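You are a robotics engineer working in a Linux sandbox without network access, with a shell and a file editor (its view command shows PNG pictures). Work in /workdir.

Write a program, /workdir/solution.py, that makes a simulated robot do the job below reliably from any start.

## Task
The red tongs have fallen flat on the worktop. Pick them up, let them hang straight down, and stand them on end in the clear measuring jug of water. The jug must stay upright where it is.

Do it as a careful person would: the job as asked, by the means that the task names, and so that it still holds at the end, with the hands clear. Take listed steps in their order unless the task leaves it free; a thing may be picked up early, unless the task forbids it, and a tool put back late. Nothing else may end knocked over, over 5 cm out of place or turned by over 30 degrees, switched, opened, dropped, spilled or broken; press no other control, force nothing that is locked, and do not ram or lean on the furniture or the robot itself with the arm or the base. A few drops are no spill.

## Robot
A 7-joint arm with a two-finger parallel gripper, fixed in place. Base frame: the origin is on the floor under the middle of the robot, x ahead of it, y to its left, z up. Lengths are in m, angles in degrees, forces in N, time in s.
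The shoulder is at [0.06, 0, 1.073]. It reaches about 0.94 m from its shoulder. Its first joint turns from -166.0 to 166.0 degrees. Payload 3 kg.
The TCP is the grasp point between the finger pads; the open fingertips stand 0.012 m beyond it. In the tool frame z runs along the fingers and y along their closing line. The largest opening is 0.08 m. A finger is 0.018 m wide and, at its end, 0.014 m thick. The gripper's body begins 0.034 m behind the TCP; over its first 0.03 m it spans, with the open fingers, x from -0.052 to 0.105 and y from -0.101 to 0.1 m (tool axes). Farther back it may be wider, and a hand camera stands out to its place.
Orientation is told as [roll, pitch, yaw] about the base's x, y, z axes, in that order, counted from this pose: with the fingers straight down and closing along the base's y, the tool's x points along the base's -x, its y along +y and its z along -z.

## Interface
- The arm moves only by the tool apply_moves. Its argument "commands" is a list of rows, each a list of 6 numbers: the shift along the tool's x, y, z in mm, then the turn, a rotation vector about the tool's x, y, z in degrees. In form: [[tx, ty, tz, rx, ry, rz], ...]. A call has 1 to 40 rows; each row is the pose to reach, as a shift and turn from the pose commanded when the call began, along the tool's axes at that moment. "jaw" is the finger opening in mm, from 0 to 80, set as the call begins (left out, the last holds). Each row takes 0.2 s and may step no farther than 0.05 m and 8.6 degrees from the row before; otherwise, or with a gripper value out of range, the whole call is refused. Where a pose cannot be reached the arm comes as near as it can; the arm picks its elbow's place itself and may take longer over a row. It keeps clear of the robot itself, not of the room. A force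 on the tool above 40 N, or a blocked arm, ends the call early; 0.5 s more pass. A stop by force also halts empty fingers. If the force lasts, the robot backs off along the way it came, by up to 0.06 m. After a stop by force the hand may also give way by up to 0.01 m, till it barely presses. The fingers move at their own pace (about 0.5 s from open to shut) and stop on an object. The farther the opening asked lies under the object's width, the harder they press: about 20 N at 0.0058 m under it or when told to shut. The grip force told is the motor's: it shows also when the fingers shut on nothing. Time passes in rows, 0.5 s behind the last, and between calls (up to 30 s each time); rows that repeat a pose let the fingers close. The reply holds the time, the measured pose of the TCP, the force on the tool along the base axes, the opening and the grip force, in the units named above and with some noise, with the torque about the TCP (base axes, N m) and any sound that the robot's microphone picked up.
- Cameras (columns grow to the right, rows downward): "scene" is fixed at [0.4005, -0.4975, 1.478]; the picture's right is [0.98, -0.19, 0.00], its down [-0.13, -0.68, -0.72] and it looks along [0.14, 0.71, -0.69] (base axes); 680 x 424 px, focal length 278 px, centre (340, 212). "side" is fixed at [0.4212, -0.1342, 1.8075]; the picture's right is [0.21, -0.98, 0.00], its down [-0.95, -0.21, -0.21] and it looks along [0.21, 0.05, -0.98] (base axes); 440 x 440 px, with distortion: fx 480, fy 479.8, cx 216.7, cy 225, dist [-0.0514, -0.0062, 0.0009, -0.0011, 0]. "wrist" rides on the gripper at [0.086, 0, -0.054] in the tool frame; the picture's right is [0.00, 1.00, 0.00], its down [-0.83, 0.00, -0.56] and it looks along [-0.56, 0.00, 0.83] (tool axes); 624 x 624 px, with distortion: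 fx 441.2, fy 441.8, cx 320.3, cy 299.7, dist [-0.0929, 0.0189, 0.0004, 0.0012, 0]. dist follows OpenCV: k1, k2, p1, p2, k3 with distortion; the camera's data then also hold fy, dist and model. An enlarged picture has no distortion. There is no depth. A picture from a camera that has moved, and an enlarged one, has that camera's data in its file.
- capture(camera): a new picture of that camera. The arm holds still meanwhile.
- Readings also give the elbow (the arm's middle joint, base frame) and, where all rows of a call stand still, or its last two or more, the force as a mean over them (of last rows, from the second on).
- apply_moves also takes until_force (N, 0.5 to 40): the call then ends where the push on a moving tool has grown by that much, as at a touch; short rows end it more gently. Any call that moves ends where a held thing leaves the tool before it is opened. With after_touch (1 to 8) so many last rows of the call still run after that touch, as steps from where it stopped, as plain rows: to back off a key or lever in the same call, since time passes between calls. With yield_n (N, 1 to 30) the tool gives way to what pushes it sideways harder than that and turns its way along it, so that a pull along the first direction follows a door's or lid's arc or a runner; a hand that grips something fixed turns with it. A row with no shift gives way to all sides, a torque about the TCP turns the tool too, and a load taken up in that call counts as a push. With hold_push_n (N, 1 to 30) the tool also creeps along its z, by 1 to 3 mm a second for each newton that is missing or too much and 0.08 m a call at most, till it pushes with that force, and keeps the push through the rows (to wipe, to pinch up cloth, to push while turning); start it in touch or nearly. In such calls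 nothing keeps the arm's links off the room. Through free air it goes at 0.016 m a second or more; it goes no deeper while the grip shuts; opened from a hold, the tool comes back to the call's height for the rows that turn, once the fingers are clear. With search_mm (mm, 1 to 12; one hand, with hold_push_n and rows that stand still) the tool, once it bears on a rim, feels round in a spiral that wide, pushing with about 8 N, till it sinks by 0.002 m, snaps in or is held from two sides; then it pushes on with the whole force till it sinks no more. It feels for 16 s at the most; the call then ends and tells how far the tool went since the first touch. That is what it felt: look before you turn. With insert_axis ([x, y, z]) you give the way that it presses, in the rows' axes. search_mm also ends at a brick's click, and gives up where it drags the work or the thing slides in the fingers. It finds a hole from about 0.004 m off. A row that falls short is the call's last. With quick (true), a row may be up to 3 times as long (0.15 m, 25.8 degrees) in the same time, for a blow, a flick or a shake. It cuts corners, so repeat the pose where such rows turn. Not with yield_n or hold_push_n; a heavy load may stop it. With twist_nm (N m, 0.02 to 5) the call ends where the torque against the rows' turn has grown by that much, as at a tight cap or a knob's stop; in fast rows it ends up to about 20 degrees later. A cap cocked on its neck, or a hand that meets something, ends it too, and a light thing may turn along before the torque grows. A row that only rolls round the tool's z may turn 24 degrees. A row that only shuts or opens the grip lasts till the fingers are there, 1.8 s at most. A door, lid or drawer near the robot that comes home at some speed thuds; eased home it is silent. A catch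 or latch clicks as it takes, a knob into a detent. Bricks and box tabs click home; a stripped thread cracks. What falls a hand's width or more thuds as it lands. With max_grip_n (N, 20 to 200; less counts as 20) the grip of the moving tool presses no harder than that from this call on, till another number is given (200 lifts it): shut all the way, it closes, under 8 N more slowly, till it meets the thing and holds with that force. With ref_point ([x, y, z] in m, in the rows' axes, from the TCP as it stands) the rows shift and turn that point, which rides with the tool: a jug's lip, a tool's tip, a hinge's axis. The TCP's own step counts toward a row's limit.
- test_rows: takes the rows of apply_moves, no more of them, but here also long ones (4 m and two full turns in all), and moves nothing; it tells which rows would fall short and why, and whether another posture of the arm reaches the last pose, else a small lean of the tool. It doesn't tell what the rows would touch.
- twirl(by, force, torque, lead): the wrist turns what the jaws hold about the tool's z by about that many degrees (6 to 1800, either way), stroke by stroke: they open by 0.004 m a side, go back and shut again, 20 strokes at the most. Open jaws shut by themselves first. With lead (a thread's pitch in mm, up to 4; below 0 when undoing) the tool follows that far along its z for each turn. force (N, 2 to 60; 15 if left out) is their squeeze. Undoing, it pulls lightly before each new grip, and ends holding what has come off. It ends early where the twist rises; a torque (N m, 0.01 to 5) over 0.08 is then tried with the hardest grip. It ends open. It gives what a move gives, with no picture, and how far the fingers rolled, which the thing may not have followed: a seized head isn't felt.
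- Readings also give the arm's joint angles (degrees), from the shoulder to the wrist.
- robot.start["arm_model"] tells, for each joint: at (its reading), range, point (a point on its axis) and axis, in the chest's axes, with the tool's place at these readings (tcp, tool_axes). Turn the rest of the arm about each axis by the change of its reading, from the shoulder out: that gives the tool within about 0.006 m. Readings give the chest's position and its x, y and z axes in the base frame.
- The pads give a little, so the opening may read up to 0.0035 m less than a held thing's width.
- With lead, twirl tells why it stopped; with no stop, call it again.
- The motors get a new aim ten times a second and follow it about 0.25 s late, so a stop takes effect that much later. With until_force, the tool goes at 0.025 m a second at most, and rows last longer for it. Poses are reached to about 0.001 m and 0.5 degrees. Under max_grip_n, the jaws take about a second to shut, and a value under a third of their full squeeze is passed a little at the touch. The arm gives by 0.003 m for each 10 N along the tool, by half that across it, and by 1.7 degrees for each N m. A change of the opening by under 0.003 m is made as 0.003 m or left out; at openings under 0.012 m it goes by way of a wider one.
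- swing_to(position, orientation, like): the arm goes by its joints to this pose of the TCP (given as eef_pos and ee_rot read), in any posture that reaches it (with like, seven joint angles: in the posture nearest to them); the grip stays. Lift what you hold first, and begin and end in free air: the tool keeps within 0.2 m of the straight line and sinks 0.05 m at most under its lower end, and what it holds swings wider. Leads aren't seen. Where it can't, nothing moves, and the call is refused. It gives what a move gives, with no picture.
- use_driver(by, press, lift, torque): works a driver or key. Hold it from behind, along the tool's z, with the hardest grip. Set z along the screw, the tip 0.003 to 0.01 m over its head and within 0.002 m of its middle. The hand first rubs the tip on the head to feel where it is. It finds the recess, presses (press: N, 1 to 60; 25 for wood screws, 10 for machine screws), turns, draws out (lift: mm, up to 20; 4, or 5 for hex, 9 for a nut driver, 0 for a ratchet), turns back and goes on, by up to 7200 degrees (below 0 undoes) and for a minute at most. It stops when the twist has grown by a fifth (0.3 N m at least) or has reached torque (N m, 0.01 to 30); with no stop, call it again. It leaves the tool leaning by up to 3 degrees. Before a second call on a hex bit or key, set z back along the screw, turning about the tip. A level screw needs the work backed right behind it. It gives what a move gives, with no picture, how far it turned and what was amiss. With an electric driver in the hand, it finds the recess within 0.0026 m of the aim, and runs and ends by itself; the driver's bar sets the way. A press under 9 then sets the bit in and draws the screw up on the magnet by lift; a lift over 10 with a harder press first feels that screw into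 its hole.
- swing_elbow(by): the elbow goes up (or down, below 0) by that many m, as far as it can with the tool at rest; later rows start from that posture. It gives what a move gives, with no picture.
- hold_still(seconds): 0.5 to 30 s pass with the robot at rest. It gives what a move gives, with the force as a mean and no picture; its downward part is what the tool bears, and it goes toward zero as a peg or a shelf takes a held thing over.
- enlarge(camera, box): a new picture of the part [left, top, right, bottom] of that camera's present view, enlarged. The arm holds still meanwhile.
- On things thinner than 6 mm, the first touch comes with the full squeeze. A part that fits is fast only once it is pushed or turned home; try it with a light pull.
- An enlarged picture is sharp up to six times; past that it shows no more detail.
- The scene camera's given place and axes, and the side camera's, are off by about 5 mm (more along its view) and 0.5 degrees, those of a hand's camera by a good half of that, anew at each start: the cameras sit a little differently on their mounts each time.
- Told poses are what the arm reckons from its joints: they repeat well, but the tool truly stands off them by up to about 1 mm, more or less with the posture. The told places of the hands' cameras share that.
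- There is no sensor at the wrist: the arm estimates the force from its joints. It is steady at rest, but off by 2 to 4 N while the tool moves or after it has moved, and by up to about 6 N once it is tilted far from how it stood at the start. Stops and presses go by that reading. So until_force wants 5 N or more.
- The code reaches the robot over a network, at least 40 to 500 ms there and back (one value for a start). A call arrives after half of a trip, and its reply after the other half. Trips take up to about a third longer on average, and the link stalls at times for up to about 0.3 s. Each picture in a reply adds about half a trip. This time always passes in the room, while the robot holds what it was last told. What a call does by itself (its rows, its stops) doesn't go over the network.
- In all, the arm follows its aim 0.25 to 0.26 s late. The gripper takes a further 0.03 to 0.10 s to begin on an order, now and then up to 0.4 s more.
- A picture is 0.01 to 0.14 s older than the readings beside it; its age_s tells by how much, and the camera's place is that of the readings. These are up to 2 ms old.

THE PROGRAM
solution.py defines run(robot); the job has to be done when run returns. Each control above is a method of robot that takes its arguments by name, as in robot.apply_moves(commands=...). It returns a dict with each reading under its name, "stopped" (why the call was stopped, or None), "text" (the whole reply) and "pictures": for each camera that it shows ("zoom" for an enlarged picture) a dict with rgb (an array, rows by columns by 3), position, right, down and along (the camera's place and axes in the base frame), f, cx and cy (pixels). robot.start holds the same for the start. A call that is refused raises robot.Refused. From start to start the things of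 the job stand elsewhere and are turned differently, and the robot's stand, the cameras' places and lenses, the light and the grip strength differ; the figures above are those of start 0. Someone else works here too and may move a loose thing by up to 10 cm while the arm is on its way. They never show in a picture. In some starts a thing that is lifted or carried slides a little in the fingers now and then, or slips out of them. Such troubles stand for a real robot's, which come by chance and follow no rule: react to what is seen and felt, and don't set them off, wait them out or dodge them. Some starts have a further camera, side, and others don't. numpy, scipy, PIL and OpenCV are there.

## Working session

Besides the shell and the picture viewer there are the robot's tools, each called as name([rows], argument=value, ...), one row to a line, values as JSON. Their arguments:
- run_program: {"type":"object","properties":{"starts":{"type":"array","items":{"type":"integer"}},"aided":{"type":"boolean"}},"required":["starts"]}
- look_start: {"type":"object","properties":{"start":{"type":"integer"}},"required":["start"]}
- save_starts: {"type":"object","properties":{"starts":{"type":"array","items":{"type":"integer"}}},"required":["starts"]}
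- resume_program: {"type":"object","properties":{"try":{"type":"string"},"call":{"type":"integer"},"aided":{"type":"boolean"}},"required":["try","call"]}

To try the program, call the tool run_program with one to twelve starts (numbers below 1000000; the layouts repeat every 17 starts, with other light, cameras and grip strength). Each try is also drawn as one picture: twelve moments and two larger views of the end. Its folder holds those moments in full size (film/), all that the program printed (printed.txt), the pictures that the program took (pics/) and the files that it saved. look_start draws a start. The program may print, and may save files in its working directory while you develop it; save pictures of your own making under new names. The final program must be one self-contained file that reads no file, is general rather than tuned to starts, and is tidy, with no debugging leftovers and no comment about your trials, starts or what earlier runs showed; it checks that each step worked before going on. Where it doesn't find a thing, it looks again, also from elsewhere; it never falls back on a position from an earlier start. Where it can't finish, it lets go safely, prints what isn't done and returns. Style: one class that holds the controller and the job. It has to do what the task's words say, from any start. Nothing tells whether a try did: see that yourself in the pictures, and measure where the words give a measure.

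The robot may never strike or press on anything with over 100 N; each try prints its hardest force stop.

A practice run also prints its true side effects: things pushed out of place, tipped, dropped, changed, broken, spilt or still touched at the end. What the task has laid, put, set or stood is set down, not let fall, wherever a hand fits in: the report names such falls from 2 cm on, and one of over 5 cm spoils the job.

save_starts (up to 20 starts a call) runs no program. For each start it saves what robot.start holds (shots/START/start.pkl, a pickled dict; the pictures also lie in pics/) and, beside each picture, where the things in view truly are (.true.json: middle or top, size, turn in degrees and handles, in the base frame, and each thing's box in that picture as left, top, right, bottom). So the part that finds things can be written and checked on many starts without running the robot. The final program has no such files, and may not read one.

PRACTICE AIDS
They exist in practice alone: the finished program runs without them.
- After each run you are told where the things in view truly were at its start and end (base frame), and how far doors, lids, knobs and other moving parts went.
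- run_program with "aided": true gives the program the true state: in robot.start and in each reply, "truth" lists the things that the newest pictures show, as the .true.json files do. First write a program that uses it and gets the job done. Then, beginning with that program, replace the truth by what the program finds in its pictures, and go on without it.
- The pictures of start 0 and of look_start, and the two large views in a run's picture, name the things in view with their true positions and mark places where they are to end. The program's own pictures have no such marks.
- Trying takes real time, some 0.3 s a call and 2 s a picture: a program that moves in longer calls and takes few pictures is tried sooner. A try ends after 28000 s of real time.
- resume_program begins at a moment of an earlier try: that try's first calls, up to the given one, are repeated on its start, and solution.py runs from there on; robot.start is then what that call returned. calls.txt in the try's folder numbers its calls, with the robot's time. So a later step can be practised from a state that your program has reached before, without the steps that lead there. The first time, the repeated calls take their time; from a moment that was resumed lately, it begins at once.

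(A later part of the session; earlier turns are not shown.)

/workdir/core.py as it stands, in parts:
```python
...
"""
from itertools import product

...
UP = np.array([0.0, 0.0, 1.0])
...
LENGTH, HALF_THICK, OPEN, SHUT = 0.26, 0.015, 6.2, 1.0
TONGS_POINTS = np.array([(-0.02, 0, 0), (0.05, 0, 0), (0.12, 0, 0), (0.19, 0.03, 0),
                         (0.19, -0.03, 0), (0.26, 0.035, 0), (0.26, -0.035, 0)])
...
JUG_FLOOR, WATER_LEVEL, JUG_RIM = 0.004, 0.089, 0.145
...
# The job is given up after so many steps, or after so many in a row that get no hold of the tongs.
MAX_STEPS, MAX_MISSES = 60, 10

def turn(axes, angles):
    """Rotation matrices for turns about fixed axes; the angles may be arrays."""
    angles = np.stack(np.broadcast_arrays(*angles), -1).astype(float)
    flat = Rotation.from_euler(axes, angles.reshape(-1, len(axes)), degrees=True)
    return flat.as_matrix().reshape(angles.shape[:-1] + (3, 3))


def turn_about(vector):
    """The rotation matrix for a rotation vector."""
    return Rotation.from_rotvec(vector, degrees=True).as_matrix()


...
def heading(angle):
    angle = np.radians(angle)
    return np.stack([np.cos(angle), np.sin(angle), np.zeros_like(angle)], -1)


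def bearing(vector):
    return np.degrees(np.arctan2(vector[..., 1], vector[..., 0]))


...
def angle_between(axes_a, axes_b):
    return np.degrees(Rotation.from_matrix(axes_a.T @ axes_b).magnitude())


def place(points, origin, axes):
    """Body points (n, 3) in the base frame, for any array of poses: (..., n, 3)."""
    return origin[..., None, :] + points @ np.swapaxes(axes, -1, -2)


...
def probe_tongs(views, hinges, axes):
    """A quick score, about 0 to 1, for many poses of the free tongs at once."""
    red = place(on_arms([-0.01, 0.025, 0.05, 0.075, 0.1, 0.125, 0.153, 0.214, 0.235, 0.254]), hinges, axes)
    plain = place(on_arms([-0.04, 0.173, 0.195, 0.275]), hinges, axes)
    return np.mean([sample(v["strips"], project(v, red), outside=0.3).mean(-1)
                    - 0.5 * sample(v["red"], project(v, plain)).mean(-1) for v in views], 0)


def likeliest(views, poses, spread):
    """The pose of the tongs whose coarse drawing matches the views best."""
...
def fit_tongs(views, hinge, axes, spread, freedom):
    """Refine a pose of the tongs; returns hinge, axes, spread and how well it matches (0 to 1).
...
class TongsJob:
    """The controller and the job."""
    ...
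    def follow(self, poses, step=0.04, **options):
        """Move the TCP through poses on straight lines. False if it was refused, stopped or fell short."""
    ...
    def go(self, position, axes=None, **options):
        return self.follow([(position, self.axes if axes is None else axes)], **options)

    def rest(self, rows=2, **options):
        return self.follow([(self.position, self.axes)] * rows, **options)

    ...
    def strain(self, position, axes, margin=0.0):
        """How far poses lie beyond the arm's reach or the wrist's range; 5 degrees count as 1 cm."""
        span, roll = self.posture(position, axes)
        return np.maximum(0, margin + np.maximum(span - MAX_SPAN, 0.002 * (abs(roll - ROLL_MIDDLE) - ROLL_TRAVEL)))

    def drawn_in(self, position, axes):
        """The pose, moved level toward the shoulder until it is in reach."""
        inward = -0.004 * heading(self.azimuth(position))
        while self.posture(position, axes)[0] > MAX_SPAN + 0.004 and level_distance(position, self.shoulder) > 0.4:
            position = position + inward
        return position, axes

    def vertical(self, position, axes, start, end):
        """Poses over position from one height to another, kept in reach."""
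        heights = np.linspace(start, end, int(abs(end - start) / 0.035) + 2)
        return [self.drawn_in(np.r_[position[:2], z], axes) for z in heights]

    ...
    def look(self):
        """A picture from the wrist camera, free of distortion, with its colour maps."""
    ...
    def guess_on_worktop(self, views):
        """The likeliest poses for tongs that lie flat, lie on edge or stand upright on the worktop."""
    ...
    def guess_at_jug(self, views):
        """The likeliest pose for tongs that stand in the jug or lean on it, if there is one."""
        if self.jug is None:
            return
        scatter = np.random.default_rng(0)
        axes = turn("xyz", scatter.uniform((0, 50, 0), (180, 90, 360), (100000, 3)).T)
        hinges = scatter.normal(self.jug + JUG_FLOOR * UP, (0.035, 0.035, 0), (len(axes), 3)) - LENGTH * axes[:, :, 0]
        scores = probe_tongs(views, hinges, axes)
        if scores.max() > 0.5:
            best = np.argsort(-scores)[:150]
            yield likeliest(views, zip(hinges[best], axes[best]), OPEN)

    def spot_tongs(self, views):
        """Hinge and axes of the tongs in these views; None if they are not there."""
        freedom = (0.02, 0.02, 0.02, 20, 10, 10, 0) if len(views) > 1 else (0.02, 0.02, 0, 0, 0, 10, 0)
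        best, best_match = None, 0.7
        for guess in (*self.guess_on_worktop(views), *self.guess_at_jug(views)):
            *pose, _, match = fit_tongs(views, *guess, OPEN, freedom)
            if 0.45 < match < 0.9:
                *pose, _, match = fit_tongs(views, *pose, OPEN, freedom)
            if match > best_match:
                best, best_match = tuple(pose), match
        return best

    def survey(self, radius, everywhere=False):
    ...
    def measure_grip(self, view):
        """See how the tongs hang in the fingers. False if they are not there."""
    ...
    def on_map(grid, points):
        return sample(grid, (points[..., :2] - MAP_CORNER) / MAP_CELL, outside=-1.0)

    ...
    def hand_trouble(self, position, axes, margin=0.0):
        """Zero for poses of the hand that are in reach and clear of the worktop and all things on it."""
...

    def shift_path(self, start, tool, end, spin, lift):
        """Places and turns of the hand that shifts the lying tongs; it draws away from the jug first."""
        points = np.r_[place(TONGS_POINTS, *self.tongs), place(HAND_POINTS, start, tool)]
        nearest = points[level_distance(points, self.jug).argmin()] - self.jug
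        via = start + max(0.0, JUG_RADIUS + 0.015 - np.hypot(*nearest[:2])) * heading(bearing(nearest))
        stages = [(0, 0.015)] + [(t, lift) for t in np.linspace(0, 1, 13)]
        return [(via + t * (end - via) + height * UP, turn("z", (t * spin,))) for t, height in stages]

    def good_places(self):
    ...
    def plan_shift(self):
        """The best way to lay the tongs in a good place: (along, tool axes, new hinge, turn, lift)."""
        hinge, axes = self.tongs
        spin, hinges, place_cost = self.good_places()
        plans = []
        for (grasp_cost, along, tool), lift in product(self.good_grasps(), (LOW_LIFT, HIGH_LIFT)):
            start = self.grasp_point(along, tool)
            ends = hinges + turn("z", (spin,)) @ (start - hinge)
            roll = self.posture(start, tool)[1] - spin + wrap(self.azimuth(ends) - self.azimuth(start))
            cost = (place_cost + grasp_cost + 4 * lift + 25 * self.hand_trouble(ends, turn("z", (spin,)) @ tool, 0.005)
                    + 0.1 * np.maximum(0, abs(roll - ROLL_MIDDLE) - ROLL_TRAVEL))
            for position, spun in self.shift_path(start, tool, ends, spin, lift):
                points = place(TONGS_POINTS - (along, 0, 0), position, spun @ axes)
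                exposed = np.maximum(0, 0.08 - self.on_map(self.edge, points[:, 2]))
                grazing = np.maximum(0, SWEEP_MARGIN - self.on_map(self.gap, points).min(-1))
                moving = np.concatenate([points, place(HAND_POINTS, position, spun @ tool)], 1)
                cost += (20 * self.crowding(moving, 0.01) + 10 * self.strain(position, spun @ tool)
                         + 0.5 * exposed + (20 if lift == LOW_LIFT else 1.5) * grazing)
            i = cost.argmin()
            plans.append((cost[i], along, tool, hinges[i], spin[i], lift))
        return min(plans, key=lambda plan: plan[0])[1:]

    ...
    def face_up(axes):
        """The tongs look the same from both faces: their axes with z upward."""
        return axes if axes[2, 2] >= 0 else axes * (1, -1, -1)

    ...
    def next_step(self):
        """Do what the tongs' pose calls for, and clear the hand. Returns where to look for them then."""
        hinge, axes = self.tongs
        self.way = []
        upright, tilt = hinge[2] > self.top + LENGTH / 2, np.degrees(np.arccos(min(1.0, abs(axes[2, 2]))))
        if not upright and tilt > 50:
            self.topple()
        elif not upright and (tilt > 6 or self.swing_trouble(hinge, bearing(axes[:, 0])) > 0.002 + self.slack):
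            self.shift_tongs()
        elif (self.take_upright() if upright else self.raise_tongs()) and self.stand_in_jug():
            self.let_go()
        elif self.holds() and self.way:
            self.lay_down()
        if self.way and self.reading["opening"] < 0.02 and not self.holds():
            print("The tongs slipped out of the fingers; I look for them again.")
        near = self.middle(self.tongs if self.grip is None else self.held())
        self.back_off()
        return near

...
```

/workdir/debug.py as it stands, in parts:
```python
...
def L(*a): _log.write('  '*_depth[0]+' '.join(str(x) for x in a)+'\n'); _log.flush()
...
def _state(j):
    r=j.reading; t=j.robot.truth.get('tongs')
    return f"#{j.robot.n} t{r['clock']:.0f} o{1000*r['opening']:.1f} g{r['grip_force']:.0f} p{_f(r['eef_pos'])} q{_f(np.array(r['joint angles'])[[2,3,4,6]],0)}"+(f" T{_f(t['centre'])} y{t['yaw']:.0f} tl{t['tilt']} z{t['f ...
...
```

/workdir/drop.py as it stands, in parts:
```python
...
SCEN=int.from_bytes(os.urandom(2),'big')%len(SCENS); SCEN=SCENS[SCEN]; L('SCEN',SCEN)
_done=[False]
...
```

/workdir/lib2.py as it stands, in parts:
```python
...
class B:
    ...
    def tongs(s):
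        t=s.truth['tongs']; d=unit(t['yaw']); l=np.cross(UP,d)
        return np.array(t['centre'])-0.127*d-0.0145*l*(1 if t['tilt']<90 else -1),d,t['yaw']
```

```bash
cd /workdir; python - <<'E'
s=open('core.py').read()
def rep(a,b):
    global s
    assert s.count(a)==1,(s.count(a),a); s=s.replace(a,b)
rep('''        """The likeliest pose for tongs that stand in the jug or lean on it, if there is one."""
        if self.jug is None:
            return
        scatter = np.random.default_rng(0)
        axes = turn("xyz", scatter.uniform((0, 50, 0), (180, 90, 360), (100000, 3)).T)
        hinges = scatter.normal(self.jug + JUG_FLOOR * UP, (0.035, 0.035, 0), (len(axes), 3)) - LENGTH * axes[:, :, 0]
        scores = probe_tongs(views, hinges, axes)
        if scores.max() > 0.5:
            best = np.argsort(-scores)[:150]
            yield likeliest(views, zip(hinges[best], axes[best]), OPEN)
''','''        """The likeliest poses for tongs that stand in the jug, are propped on its rim or lie across it."""
        if self.jug is None:
            return
        scatter, count = np.random.default_rng(0), 100000
        slope = scatter.uniform(30, 55, count)
        to_rim = JUG_RIM / np.sin(np.radians(slope))
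        for roll, pitch, along, height, spread in (
                (scatter.uniform(0, 180, count), scatter.uniform(50, 90, count), LENGTH, JUG_FLOOR, 0.035),
                (0, slope, LENGTH - to_rim, JUG_RIM + 0.007, 0.06),
                (0, -slope, to_rim, JUG_RIM + 0.007, 0.06),
                (0, 0, 0.11, JUG_RIM + 0.007, 0.04)):
            axes = turn("xyz", (roll, pitch, scatter.uniform(0, 360, count)))
            rests = scatter.normal(self.jug + height * UP, (spread, spread, 0), (count, 3))
            hinges = rests - np.reshape(along, (-1, 1)) * axes[:, :, 0]
            scores = probe_tongs(views, hinges, axes)
            if scores.max() > 0.5:
                best = np.argsort(-scores)[:150]
                yield likeliest(views, zip(hinges[best], axes[best]), OPEN)
''')
rep('''        for guess in (*self.guess_on_worktop(views), *self.guess_at_jug(views)):
            *pose, _, match = fit_tongs(views, *guess, OPEN, freedom)
            if 0.45 < match < 0.9:
                *pose, _, match = fit_tongs(views, *pose, OPEN, freedom)
            if match > best_match:
                best, best_match = tuple(pose), match
        return best
''','''        for pose in chain(self.guess_on_worktop(views), self.guess_at_jug(views)):
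            for promising in (0.45, 0.65, 1.0):
                *pose, _, match = fit_tongs(views, *pose, OPEN, freedom)
                if not promising < match < 0.9:
                    break
            if match > best_match:
                best, best_match = tuple(pose), match
            if match > 0.93:
                break
        return best
''')
rep("from itertools import product","from itertools import chain, product")
rep('''        """Places and turns of the hand that shifts the lying tongs; it draws away from the jug first."""
''','''        """Places and turns of the hand that shifts and levels the tongs; it draws away from the jug first."""
''')
rep('''        return [(via + t * (end - via) + height * UP, turn("z", (t * spin,))) for t, height in stages]
''','''        return [(via + t * (end - via) + height * UP, self.laying(spin, t)) for t, height in stages]
''')
rep('''    def shift_path(self''','''    def laying(self, spin, part=1.0):
        """The turn that levels the tongs and spins them about the vertical, or a part of it."""
        axes = self.face_up(self.tongs[1])
        levelling = Rotation.from_matrix(turn("z", (bearing(axes[:, 0]),)) @ axes.T).as_rotvec(degrees=True)
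        return turn("z", (part * spin,)) @ turn_about(part * levelling)

    def shift_path(self''')
rep('''        plans = []
''','''        change, plans = self.laying(spin), []
''')
rep('''            ends = hinges + turn("z", (spin,)) @ (start - hinge)
''','''            ends = hinges + change @ (start - hinge)
''')
rep('''self.hand_trouble(ends, turn("z", (spin,)) @ tool, 0.005)''','''self.hand_trouble(ends, change @ tool, 0.005)''')
rep('''hinge[2] > self.top + LENGTH / 2,''','''hinge[2] > self.top + 0.7 * LENGTH,''')
open('core.py','w').write(s)
d=open('drop.py').read()
d+='''
_ct3=TongsJob.carry_to
def _ct4(j,p):
    if SCEN=='prop' and not _done[0]:
        rng=np.random.default_rng(); best=None
        for _ in range(300):
            b=rng.uniform(0,360); r=rng.uniform(0.16,0.29); t=j.jug+r*heading(b)+0.006*UP
            yaw=b+rng.uniform(-1,1)*np.degrees(0.06/r)
            for A in (turn('yz',(68,yaw)),turn('yz',(112,yaw+180))):
                tool=A@j.grip[1].T; pos=t-LENGTH*A[:,0]-tool@j.grip[0]
                c=100*j.strain(pos,tool,0.01)+100*max(0,0.05-j.on_map(j.room,t))+max(0,tool[2,2]+0.5)*10+max(0,angle_between(tool,j.axes)-120)*.1+rng.uniform(0,.01)
                if best is None or c<best[0]: best=c,pos,tool,r
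        c,pos,tool,r=best; L('PROP',c,r)
        j.go(*j.drawn_in(j.position+0.13*UP,j.axes)); j.go(*j.drawn_in(pos+0.15*UP,tool)); j.follow(j.vertical(pos,tool,pos[2]+0.15,pos[2]),step=0.02)
        _done[0]=True; L('DROP',SCEN,_state(j)); j.rest(8,jaw=60.0); j.rest(4,jaw=0.0); j.measure_grip(j.look())
        return False
    return _ct3(j,p)
TongsJob.carry_to=_ct4
_gp3=TongsJob.good_places
def _gp4(j):
    if SCEN=='across' and not _done[0]:
        rng=np.random.default_rng(); n=12
        spin=rng.uniform(-120,120,n); yaw=bearing(j.tongs[1][:,0])+spin
        s=rng.choice([0.02,0.11,0.2]); L('ACROSS',s)
        h=j.jug+rng.normal(0,0.008,(n,3))*(1,1,0)+(JUG_RIM+0.02)*UP-{0.02:-0.02,0.11:0.11,0.2:0.24}[s]*heading(yaw)
        P=place(TONGS_POINTS,h,turn('z',(yaw,)))
        return spin,h,100*np.maximum(0,0.02-j.on_map(j.edge,P).min(-1))+100*np.maximum(0,0.02-j.on_map(j.room,P[:,[0,5,6]][:,[0] if s==0.2 else [1,2]]).min(-1))
    return _gp3(j)
TongsJob.good_places=_gp4
_sw=TongsJob.swing_trouble
def _sw2(j,*a):
    return _sw(j,*a)+(1 if SCEN=='across' and not _done[0] and len(a)==2 else 0)
TongsJob.swing_trouble=_sw2
_st3=TongsJob.shift_tongs
def _st4(j):
    s=j.slack; _st3(j)
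    if SCEN=='across' and j.slack>s and not _done[0]: _done[0]=True; L('DROP',SCEN,_state(j))
TongsJob.shift_tongs=_st4
'''
open('drop.py','w').write(d)
E
awk 'length>120' core.py; (sed 's/^MAX_STEPS, MAX_MISSES = 60, 10/MAX_STEPS, MAX_MISSES = 8, 10/' core.py; cat debug.py) > solution.py
```

```text
(no output)
```

resume_program(try="054_start51017", call=219, aided=true)

```text
start 51017: the program ran to its end; ended at 545 s after 126 calls; force stops 0; side effects: none; picture: runs/056_start51017/film.png
truly, at the start (base frame, m): tongs middle [0.751, 0.059, 0.915], turned 71.0 degrees
truly, at the end (base frame, m): tongs middle [0.619, -0.303, 1.039], turned -133.0 degrees; measuring jug middle [0.631, -0.287, 0.972], turned 4.0 degrees
truly, parts that move: kitchen scale tare button slides from 0 (shut) to 2 (open) mm: -0 at the start, -0 to -0 on the way, -0 at the end; top pan unit pan drawer slides from 0 (shut) to 475 (open) mm: 0 at the start, 0 to 0 on the way, 0 at the end
Done: the tongs stand in the jug.
```

```bash
cd /workdir; grep -v "jug?" runs/056_start51017/log.txt | cut -c1-230 | head -60; (sed 's/^MAX_STEPS, MAX_MISSES = 60, 10/MAX_STEPS, MAX_MISSES = 12, 5/' core.py; cat debug.py; echo "SCENS=['prop','prop','across']"; cat drop.py) > solution.py
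```

```text
  fit 0.64 sp6.2 e1z0.71 e3z0.69
  fit 0.67 sp6.2 e1z0.67 e3z0.69
  fit 0.68 sp6.2 e1z0.65 e3z0.69
  fit 0.76 sp6.2 e1z0.00 e3z1.00
  fit 0.75 sp6.2 e1z0.00 e3z1.00
  fit 0.76 sp6.2 e1z0.00 e3z1.00
  fit 0.38 sp6.2 e1z0.09 e3z0.00
  fit 0.32 sp6.2 e1z-1.00 e3z0.00
  fit 0.52 sp6.2 e1z-0.98 e3z-0.05
  fit 0.53 sp6.2 e1z-0.98 e3z-0.05
  fit 0.95 sp6.2 e1z-0.56 e3z0.83
  fit 0.65 sp6.2 e1z0.00 e3z1.00
  fit 0.65 sp6.2 e1z0.00 e3z1.00
  fit 0.65 sp6.2 e1z0.00 e3z1.00
  fit 0.50 sp6.2 e1z-0.00 e3z0.00
  fit 0.54 sp6.2 e1z-0.07 e3z0.00
  fit 0.55 sp6.2 e1z-0.99 e3z0.00
  fit 0.55 sp6.2 e1z-0.98 e3z0.00
  fit 0.42 sp6.2 e1z-0.92 e3z-0.11
  fit 0.98 sp6.2 e1z-0.51 e3z0.86
  fit 0.45 sp6.2 e1z0.00 e3z1.00
  fit 0.47 sp6.2 e1z0.00 e3z1.00
  fit 0.61 sp6.2 e1z0.13 e3z0.00
  fit 0.61 sp6.2 e1z0.12 e3z0.00
    fit 0.55 sp6.2 e1z-0.09 e3z0.99
    fit 0.76 sp6.2 e1z-0.33 e3z0.94
    fit 0.98 sp6.2 e1z-0.54 e3z0.84
  find_tongs True h[0.6934 -0.2888 1.0566] e1[0.48 0.69 -0.54] e3z0.84 yaw55.2 #30 t376 o80.0 g0 p[0.638 -0.279 1.288] q[-12 104 -1 -179] T[0.742 -0.192 0.987] y55 tl33 z0.9
survey True top0.8999440559053316 jug[ 0.61646074 -0.28877845  0.89994406] #30 t376 o80.0 g0 p[0.638 -0.279 1.288] q[-12 104 -1 -179] T[0.742 -0.192 0.987] y55 tl33 z0.9
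  plan_shift  along0.02 tz-0.94 to[0.703 -0.061 0.915] spin50 lift0.04 #30 t376 o80.0 g0 p[0.638 -0.279 1.288] q[-12 104 -1 -179] T[0.742 -0.192 0.987] y55 tl33 z0.9
      fit 0.96 sp6.2 e1z-0.54 e3z0.84
    tongs_stayed True h[0.6948 -0.2873 1.0554] e1[0.48 0.69 -0.54] e3z0.84 yaw55.2 #36 t391 o55.9 g0 p[0.695 -0.272 1.206] q[-34 52 -1 97] T[0.742 -0.192 0.987] y55 tl33 z0.9
      fit 0.98 sp6.2 e1z-0.54 e3z0.84
    tongs_stayed True h[0.6945 -0.2877 1.0557] e1[0.48 0.69 -0.54] e3z0.84 yaw55.3 #39 t397 o55.9 g0 p[0.704 -0.275 1.100] q[-34 70 -2 101] T[0.742 -0.192 0.987] y55 tl33 z0.9
    !!STOP 40 apply_moves stopped in row 3: the force on the tool changed by as much as was asked; the commanded pos [0.703 -0.276 1.056] F [-0.4 -1.9 2.7] o 0.0559 9
  reach_down False  #40 t400 o55.9 g0 p[0.703 -0.276 1.056] q[-31 76 -3 103] T[0.742 -0.192 0.987] y55 tl33 z0.9
shift_tongs None  #40 t400 o55.9 g0 p[0.703 -0.276 1.056] q[-31 76 -3 103] T[0.742 -0.192 0.987] y55 tl33 z0.9
back_off None  #41 t402 o55.9 g0 p[0.717 -0.254 1.121] q[-30 65 -3 103] T[0.742 -0.192 0.987] y55 tl33 z0.9
  fit 0.39 sp6.2 e1z0.02 e3z1.00
  fit 0.46 sp6.2 e1z-0.05 e3z0.09
  fit 0.46 sp6.2 e1z-0.25 e3z0.08
  fit 0.48 sp6.2 e1z-1.00 e3z-0.04
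  fit 0.50 sp6.2 e1z-1.00 e3z-0.06
  fit 0.51 sp6.2 e1z-1.00 e3z0.05
  fit 0.51 sp6.2 e1z-1.00 e3z0.05
  fit 0.98 sp6.2 e1z-0.54 e3z0.84
find_tongs True h[0.6935 -0.2883 1.0575] e1[0.48 0.69 -0.54] e3z0.84 yaw55.1 #49 t415 o55.9 g0 p[0.696 -0.084 1.287] q[-4 104 -1 -180] T[0.742 -0.192 0.987] y55 tl33 z0.9
  plan_shift  along0.14 tz-0.91 to[0.822 -0.154 0.915] spin60 lift0.04 #49 t415 o55.9 g0 p[0.696 -0.084 1.287] q[-4 104 -1 -180] T[0.742 -0.192 0.987] y55 tl33 z0.9
      fit 0.98 sp6.2 e1z-0.54 e3z0.84
    tongs_stayed True h[0.6950 -0.2861 1.0558] e1[0.48 0.69 -0.54] e3z0.84 yaw55.2 #55 t434 o74.9 g0 p[0.760 -0.191 1.142] q[-39 68 -2 104] T[0.742 -0.192 0.987] y55 tl33 z0.9
      fit 0.96 sp6.2 e1z-0.54 e3z0.84
    tongs_stayed True h[0.6942 -0.2870 1.0565] e1[0.48 0.69 -0.54] e3z0.84 yaw55.3 #58 t440 o74.9 g0 p[0.761 -0.189 1.035] q[-38 81 -1 108] T[0.742 -0.192 0.987] y55 tl33 z0.9
      fit 0.88 sp6.2 e1z-0.54 e3z0.84
    tongs_stayed True h[0.6954 -0.2855 1.0553] e1[0.48 0.69 -0.54] e3z0.84 yaw55.4 #61 t444 o74.9 g0 p[0.760 -0.189 0.981] q[-37 85 -0 109] T[0.742 -0.192 0.987] y55 tl33 z0.9
  reach_down True  #62 t446 o74.9 g0 p[0.762 -0.188 0.979] q[-37 84 -0 109] T[0.742 -0.192 0.987] y55 tl33 z0.9
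  !!SHORT [0.763 -0.027 0.917] #67 t458 o74.7 g0 p[0.765 -0.024 0.925] q[-6 93 25 43] T[0.761 -0.043 0.915] y115 tl0 z0.9 [-0.1, 34.4, -5.8, 92.7, 25.0, 50.9, 42.9] []
shift_tongs None  #67 t458 o74.7 g0 p[0.765 -0.024 0.925] q[-6 93 25 43] T[0.761 -0.043 0.915] y115 tl0 z0.9
back_off None  #68 t459 o75.6 g0 p[0.756 -0.046 0.985] q[-7 92 24 44] T[0.761 -0.043 0.915] y115 tl0 z0.9
  fit 0.97 sp6.2 e1z0.01 e3z1.00
find_tongs True h[0.8281 -0.1542 0.9144] e1[-0.42 0.91 0.01] e3z1.00 yaw114.7 #76 t474 o75.6 g0 p[0.690 0.058 1.287] q[9 106 1 -181] T[0.761 -0.043 0.915] y115 tl0 z0.9
```

run_program(starts=[300,301,302,303,304,305,306,307,308,309,310,311], aided=true)

```text
start 300: the program ran to its end; ended at 271 s after 168 calls; force stops 0; side effects: none; picture: runs/057_start300/film.png
truly, at the start (base frame, m): tongs middle [0.665, 0.122, 0.915], turned 135.0 degrees; measuring jug middle [0.62, -0.183, 0.972], turned 42.0 degrees
truly, at the end (base frame, m): tongs middle [0.611, -0.206, 1.039], turned -107.0 degrees; measuring jug middle [0.631, -0.178, 0.972], turned 50.0 degrees
truly, parts that move: kitchen scale tare button slides from 0 (shut) to 2 (open) mm: -0 at the start, -0 to -0 on the way, -0 at the end; top pan unit pan drawer slides from 0 (shut) to 475 (open) mm: 0 at the start, 0 to 0 on the way, 0 at the end
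The tongs slipped out of the fingers; I look for them again.
Done: the tongs stand in the jug.

start 301: the program ran to its end; ended at 346 s after 200 calls; force stops 0; side effects: none; picture: runs/057_start301/film.png
truly, at the start (base frame, m): tongs middle [0.663, 0.109, 0.915], turned 117.0 degrees
truly, at the end (base frame, m): tongs middle [0.856, -0.132, 0.915], turned 2.0 degrees; measuring jug middle [0.802, -0.212, 0.972], turned -141.0 degrees; pepper bowl middle [0.987, 0.142, 0.937], turned -90.0 degrees
truly, parts that move: kitchen scale tare button slides from 0 (shut) to 2 (open) mm: -0 at the start, -0 to -0 on the way, -0 at the end; top pan unit pan drawer slides from 0 (shut) to 475 (open) mm: 0 at the start, 0 to 0 on the way, 0 at the end; right middle cupboard door turns from 0 (shut) to 108 (open) degrees: 0 at the start, 0 to 0 on the way, 0 at the end
The tongs slipped out of the fingers; I look for them again.
Not done: the tongs don't stand in the jug.

start 302: the program ran to its end; ended at 336 s after 186 calls; force stops 0; side effects: measuring jug was pushed out of place; picture: runs/057_start302/film.png
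truly, at the start (base frame, m): tongs middle [0.635, 0.29, 0.913], turned -46.0 degrees; measuring jug middle [0.652, -0.216, 0.972], turned 103.0 degrees
truly, at the end (base frame, m): tongs middle [0.665, -0.145, 1.039], turned -86.0 degrees; measuring jug top [0.682, -0.134, 0.904], turned 108.0 degrees; measuring jug middle [0.677, -0.12, 0.972], turned 108.0 degrees
truly, parts that move: kitchen scale tare button slides from 0 (shut) to 2 (open) mm: -0 at the start, -0 to -0 on the way, -0 at the end; right middle cupboard door turns from 0 (shut) to 108 (open) degrees: 0 at the start, 0 to 0 on the way, 0 at the end; top pan unit pan drawer slides from 0 (shut) to 475 (open) mm: 0 at the start, 0 to 0 on the way, 0 at the end
Done: the tongs stand in the jug.

start 303: the program ran to its end; ended at 340 s after 218 calls; force stops 0; side effects: none; picture: runs/057_start303/film.png
truly, at the start (base frame, m): tongs middle [0.789, 0.249, 0.915], turned -62.0 degrees
truly, at the end (base frame, m): tongs middle [0.886, -0.159, 1.039], turned -100.0 degrees; measuring jug middle [0.914, -0.143, 0.972], turned 16.0 degrees; lid middle [1.14, -0.41, 1.167], turned -70.0 degrees; kitchen scale middle [0.84, -0.47, 0.909], turned -86.0 degrees
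truly, parts that move: top pan unit pan drawer slides from 0 (shut) to 475 (open) mm: 0 at the start, 0 to 0 on the way, 0 at the end
The tongs slipped out of the fingers; I look for them again.
The tongs slipped out of the fingers; I look for them again.
Done: the tongs stand in the jug.

start 304: the program ran to its end; ended at 301 s after 188 calls; force stops 0; side effects: none; picture: runs/057_start304/film.png
truly, at the start (base frame, m): tongs middle [0.704, 0.28, 0.915], turned -86.0 degrees; measuring jug middle [0.653, -0.275, 0.972], turned -15.0 degrees
truly, at the end (base frame, m): tongs middle [0.634, -0.278, 1.039], turned -120.0 degrees; measuring jug middle [0.656, -0.273, 0.972], turned -12.0 degrees
truly, parts that move: kitchen scale tare button slides from 0 (shut) to 2 (open) mm: -0 at the start, -0 to -0 on the way, -0 at the end
Done: the tongs stand in the jug.

start 305: the program ran to its end; ended at 327 s after 163 calls; force stops 0; side effects: none; picture: runs/057_start305/film.png
truly, at the start (base frame, m): tongs middle [0.621, 0.422, 0.915], turned -87.0 degrees; measuring jug middle [0.686, 0.149, 0.972], turned 75.0 degrees
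truly, at the end (base frame, m): tongs middle [0.694, 0.124, 1.039], turned -88.0 degrees; measuring jug middle [0.687, 0.148, 0.972], turned 74.0 degrees
truly, parts that move: kitchen scale tare button slides from 0 (shut) to 2 (open) mm: -0 at the start, -0 to -0 on the way, -0 at the end; left middle cupboard door turns from 0 (shut) to 108 (open) degrees: 0 at the start, 0 to 0 on the way, 0 at the end; middle pan unit pan drawer slides from 0 (shut) to 475 (open) mm: 0 at the start, 0 to 0 on the way, 0 at the end
Done: the tongs stand in the jug.

start 306: the program ran to its end; ended at 601 s after 292 calls; force stops 0; side effects: none; picture: runs/057_start306/film.png
truly, at the start (base frame, m): tongs middle [0.751, 0.059, 0.915], turned 71.0 degrees; measuring jug middle [0.632, -0.286, 0.972], turned 5.0 degrees
truly, at the end (base frame, m): tongs middle [0.611, -0.296, 1.039], turned -125.0 degrees; measuring jug middle [0.631, -0.286, 0.972], turned 5.0 degrees
truly, parts that move: kitchen scale tare button slides from 0 (shut) to 2 (open) mm: -0 at the start, -0 to -0 on the way, -0 at the end; right middle cupboard door turns from 0 (shut) to 108 (open) degrees: 0 at the start, 0 to 0 on the way, 0 at the end; top pan unit pan drawer slides from 0 (shut) to 475 (open) mm: 0 at the start, 0 to 0 on the way, 0 at the end; dial turns from 0 (shut) to 355 (open) degrees: 0 at the start, 0 to 0 on the way, 0 at the end
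The tongs slipped out of the fingers; I look for them again.
The tongs slipped out of the fingers; I look for them again.
Done: the tongs stand in the jug.

start 307: the program ran to its end; ended at 247 s after 162 calls; force stops 0; side effects: none; picture: runs/057_start307/film.png
truly, at the start (base frame, m): tongs middle [0.158, 0.72, 0.915], turned -45.0 degrees; measuring jug top [0.611, 0.477, 0.904], turned 26.0 degrees; kitchen scale tare button middle [0.664, 0.126, 0.919], slid to -0.0 (shut 0.0, open 0.002); kitchen scale middle [0.679, 0.227, 0.909], turned -41.0 degrees; measuring jug middle [0.624, 0.483, 0.972], turned 26.0 degrees
truly, at the end (base frame, m): tongs middle [0.621, 0.458, 1.039], turned -56.0 degrees; lid middle [0.848, 0.481, 1.167], turned -25.0 degrees; measuring jug middle [0.624, 0.483, 0.972], turned 26.0 degrees; sunflower oil bottle middle [0.848, 0.481, 1.036], turned -25.0 degrees; kitchen scale middle [0.679, 0.227, 0.909], turned -41.0 degrees; air fryer temperature dial middle [0.985, 0.314, 1.13], turned to 0.0 degrees (shut 0.0, open 270.0); kitchen scale tare button middle [0.664, 0.126, 0.919], slid to -0.0 (shut 0.0, open 0.002)
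truly, parts that move: kitchen scale tare button slides from 0 (shut) to 2 (open) mm: -0 at the start, -0 to -0 on the way, -0 at the end; air fryer temperature dial turns from 0 (shut) to 270 (open) degrees: 0 at the start, 0 to 0 on the way, 0 at the end; air fryer timer dial turns from 0 (shut) to 270 (open) degrees: 0 at the start, 0 to 0 on the way, 0 at the end; dial turns from 0 (shut) to 355 (open) degrees: 0 at the start, 0 to 0 on the way, 0 at the end; top pan unit pan drawer slides from 0 (shut) to 475 (open) mm: 0 at the start, 0 to 0 on the way, 0 at the end
The tongs slipped out of the fingers; I look for them again.
Done: the tongs stand in the jug.

start 308: the program ran to its end; ended at 402 s after 212 calls; force stops 0; side effects: none; picture: runs/057_start308/film.png
truly, at the start (base frame, m): tongs middle [0.642, 0.253, 0.915], turned -45.0 degrees; measuring jug middle [0.685, -0.151, 0.972], turned 154.0 degrees
truly, at the end (base frame, m): tongs middle [0.689, -0.142, 1.039], turned 60.0 degrees; measuring jug middle [0.685, -0.151, 0.972], turned 154.0 degrees
truly, parts that move: kitchen scale tare button slides from 0 (shut) to 2 (open) mm: -0 at the start, -0 to -0 on the way, -0 at the end; right middle cupboard door turns from 0 (shut) to 108 (open) degrees: 0 at the start, 0 to 0 on the way, 0 at the end; top pan unit pan drawer slides from 0 (shut) to 475 (open) mm: 0 at the start, 0 to 0 on the way, 0 at the end
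The tongs slipped out of the fingers; I look for them again.
Done: the tongs stand in the jug.

start 309: the program ran to its end; ended at 291 s after 170 calls; force stops 0; side effects: none; picture: runs/057_start309/film.png
truly, at the start (base frame, m): tongs middle [0.757, 0.138, 0.915], turned 91.0 degrees
truly, at the end (base frame, m): tongs middle [0.7, -0.125, 1.039], turned 67.0 degrees; measuring jug middle [0.698, -0.153, 0.972], turned -125.0 degrees
truly, parts that move: kitchen scale tare button slides from 0 (shut) to 2 (open) mm: -0 at the start, -0 to -0 on the way, -0 at the end
Done: the tongs stand in the jug.

start 310: the program ran to its end; ended at 417 s after 212 calls; force stops 0; side effects: none; picture: runs/057_start310/film.png
truly, at the start (base frame, m): tongs middle [0.686, 0.157, 0.915], turned -146.0 degrees; measuring jug middle [0.765, -0.18, 0.972], turned -112.0 degrees
truly, at the end (base frame, m): tongs middle [0.634, -0.028, 0.937], turned 69.0 degrees; measuring jug middle [0.765, -0.18, 0.972], turned -112.0 degrees
truly, parts that move: kitchen scale tare button slides from 0 (shut) to 2 (open) mm: -0 at the start, -0 to -0 on the way, -0 at the end; right middle cupboard door turns from 0 (shut) to 108 (open) degrees: 0 at the start, 0 to 0 on the way, 0 at the end; top pan unit pan drawer slides from 0 (shut) to 475 (open) mm: 0 at the start, 0 to 0 on the way, 0 at the end
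The tongs slipped out of the fingers; I look for them again.
The tongs slipped out of the fingers; I look for them again.
Not done: the tongs don't stand in the jug.

start 311: the program ran to its end; ended at 655 s after 343 calls; force stops 0; side effects: none; picture: runs/057_start311/film.png
truly, at the start (base frame, m): tongs middle [0.023, 0.67, 0.915], turned -33.0 degrees
truly, at the end (base frame, m): tongs middle [0.448, 0.42, 1.018], turned -114.0 degrees; measuring jug middle [0.505, 0.553, 0.972], turned 171.0 degrees; lid middle [0.778, 0.552, 1.167], turned -25.0 degrees; kitchen scale middle [0.608, 0.297, 0.909], turned -41.0 degrees; kitchen scale tare button middle [0.593, 0.196, 0.919], slid to -0.0 (shut 0.0, open 0.002)
truly, parts that move: kitchen scale tare button slides from 0 (shut) to 2 (open) mm: -0 at the start, -0 to -0 on the way, -0 at the end; dial turns from 0 (shut) to 355 (open) degrees: 0 at the start, 0 to 0 on the way, 0 at the end; air fryer basket slides from 0 (shut) to 195 (open) mm: 0 at the start, 0 to 0 on the way, 0 at the end; air fryer temperature dial turns from 0 (shut) to 270 (open) degrees: 0 at the start, 0 to 0 on the way, 0 at the end; air fryer timer dial turns from 0 (shut) to 270 (open) degrees: 0 at the start, 0 to 0 on the way, 0 at the end
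The tongs slipped out of the fingers; I look for them again.
Not done: I can't see the tongs or the jug.
```

```bash
cd /workdir; cp core_v6.py solution.py; python sm.py 057 | cut -c1-420; for s in 300 301 302 303 304 305 306 307 308 309 310 311; do echo "== $s $(grep -h 'SCEN\|ACROSS\|PROP' runs/057_start$s/log.txt | tr -s ' ' | tr '\n' ' ' | cut -c1-80)"; awk '/DROP/{f=1} f&&/^find_tongs/{print; exit}' runs/057_start$s/log.txt | sed 's/#.*T\[/ T[/' ; done
```

```text
300 surveyT shift#52 !!JUG shift#81 !!STOP107(left) raiseF#107 raiseT#138 standT#155 | hang ['2.8'] tl 0 seen 0
301 surveyT reach_dF#39 shift#39 shift#66 raiseT#96 measureF#110 standF#110 !!STOP127(force) reach_dF#127 shift#127 !!STOP143(force) reach_dF#143 shift#143 !!STOP159(force) reach_dF#159 shift#159 !!STOP175(force) reach_dF#175 shift#175 !!STOP191(force) reach_dF#191 shift#191 | hang ['0.2'] tl 90 seen 90
302 surveyT shift#50 !!STOP69(force) reach_dF#69 shift#69 !!JUG shift#98 shift#126 raiseT#156 standT#173 | hang ['0.1'] tl 0 seen 0
303 surveyT shift#53 raiseT#82 !!STOP84(left) bring_nF#84 standF#84 raiseT#114 measureF#128 standF#128 shift#158 raiseT#187 standT#204 | hang ['0.3', '0.1'] tl 0 seen 0
304 surveyT reach_dF#45 shift#45 shift#75 !!JUG shift#101 shift#129 raiseT#158 standT#175 | hang ['0.2'] tl 0 seen 0
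305 surveyT shift#54 !!STOP73(force) reach_dF#73 shift#73 shift#103 raiseT#132 standT#149 | hang ['0.1'] tl 0 seen 0
306 surveyT !!STOP45(left) shift#45 shift#75 find_toF#84 find_toF#113 find_toF#119 find_toF#125 surveyF surveyT toppl#173 shift#201 raiseT#230 !!STOP238(left) carry_tF#238 standF#238 take_T#262 standT#279 | hang ['0.2', '0.2'] tl 0 seen 0
307 surveyT shift#49 shift#77 !!STOP102(left) raiseF#102 raiseT#132 standT#149 | hang ['0.2'] tl 0 seen 0
308 surveyT shift#48 raiseT#77 !!SHORT87 measureF#91 standF#91 !!SHORT92 toppl#108 toppl#125 shift#153 raiseT#182 standT#199 | hang ['0.1', '0.1'] tl 0 seen 0
309 surveyT reach_dF#38 shift#38 shift#67 toppl#84 shift#111 raiseT#140 standT#157 | hang ['0.1'] tl 0 seen 0
310 surveyT shift#48 !!STOP73(left) raiseF#73 raiseT#103 !!SHORT112 !!SHORT113 measureF#117 standF#117 !!SHORT118 toppl#135 toppl#152 toppl#169 toppl#186 toppl#203 | hang ['0.3'] tl 0 seen 84
311 surveyT !!STOP48(left) shift#48 shift#79 find_toF#88 find_toF#116 find_toF#122 find_toF#128 surveyF find_toF#158 surveyF !!SHORT192 surveyT !!JUG !!SHORT212 take_F#212 find_toF#221 find_toF#249 find_toF#255 find_toF#261 surveyF surveyF !!SHORT320 find_toF#330 find_toF#337 find_toF#343 surveyF | hang [] tl 0 seen None
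== 300 SCEN across  ACROSS 0.11 
find_tongs True h[0.5279 -0.2478 1.0549] e1[0.86 0.51 -0.01] e3z1.00 yaw30.8  T[0.630 -0.170 1.054] y31 tl0 z1.039
== 301 SCEN prop  PROP 0.0005860217391863321 0.1764979378276757 
find_tongs True h[0.7283 -0.1224 0.9155] e1[1.00 0.04 -0.00] e3z1.00 yaw2.2  T[0.856 -0.132 0.915] y2 tl180 z0.9
== 302 SCEN across  ACROSS 0.11 
find_tongs True h[0.6990 -0.1152 1.0543] e1[-0.35 -0.94 -0.03] e3z1.00 yaw-110.4  T[0.667 -0.240 1.054] y-111 tl0 z1.039
== 303 SCEN prop  PROP 0.00011090174537924491 0.23915432866222427 
find_tongs True h[0.8313 -0.1367 0.9164] e1[-1.00 -0.02 -0.00] e3z1.00 yaw-178.9  T[0.704 -0.155 0.915] y-179 tl0 z0.9
== 304 SCEN across  ACROSS 0.11  ACROSS 0.02 
find_tongs True h[0.6794 -0.2725 1.0766] e1[0.75 -0.31 -0.59] e3z0.76 yaw-22.3  T[0.776 -0.297 0.997] y-22 tl41 z0.9
== 305 SCEN across  ACROSS 0.2 
find_tongs True h[0.6420 0.3205 0.9167] e1[0.06 -0.70 0.71] e3z0.66 yaw-84.8  T[0.664 0.235 1.010] y-85 tl48 z0.899
== 306 SCEN across  ACROSS 0.11  ACROSS 0.02 
find_tongs False None  T[0.751 -0.215 1.017] y21 tl90 z0.924
== 307 SCEN across  ACROSS 0.2 
find_tongs True h[0.4169 0.5189 0.9170] e1[0.70 -0.13 0.70] e3z0.71 yaw-10.8  T[0.510 0.515 1.005] y-11 tl45 z0.897
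== 308 SCEN prop  PROP 5.168760986521859e-05 0.2695802093675242 
find_tongs True h[0.5084 -0.0270 0.9104] e1[0.93 0.34 0.11] e3z0.01 yaw20.0  T[0.625 0.014 0.937] y20 tl90 z0.899
== 309 SCEN across  ACROSS 0.02  ACROSS 0.02 
find_tongs True h[0.7100 -0.0979 1.0492] e1[-0.20 0.86 -0.47] e3z-0.08 yaw103.3  T[0.681 0.017 1.014] y102 tl90 z0.925
== 310 SCEN prop  PROP 6.675975718605232e-06 0.27360587251570123 
find_tongs True h[0.5280 -0.0206 0.9087] e1[0.99 0.10 0.11] e3z0.01 yaw5.7  T[0.651 -0.009 0.937] y6 tl90 z0.899
== 311 SCEN across  ACROSS 0.02  ACROSS 0.02 
find_tongs False None  T[0.445 0.418 1.020] y-113 tl90 z0.923
```

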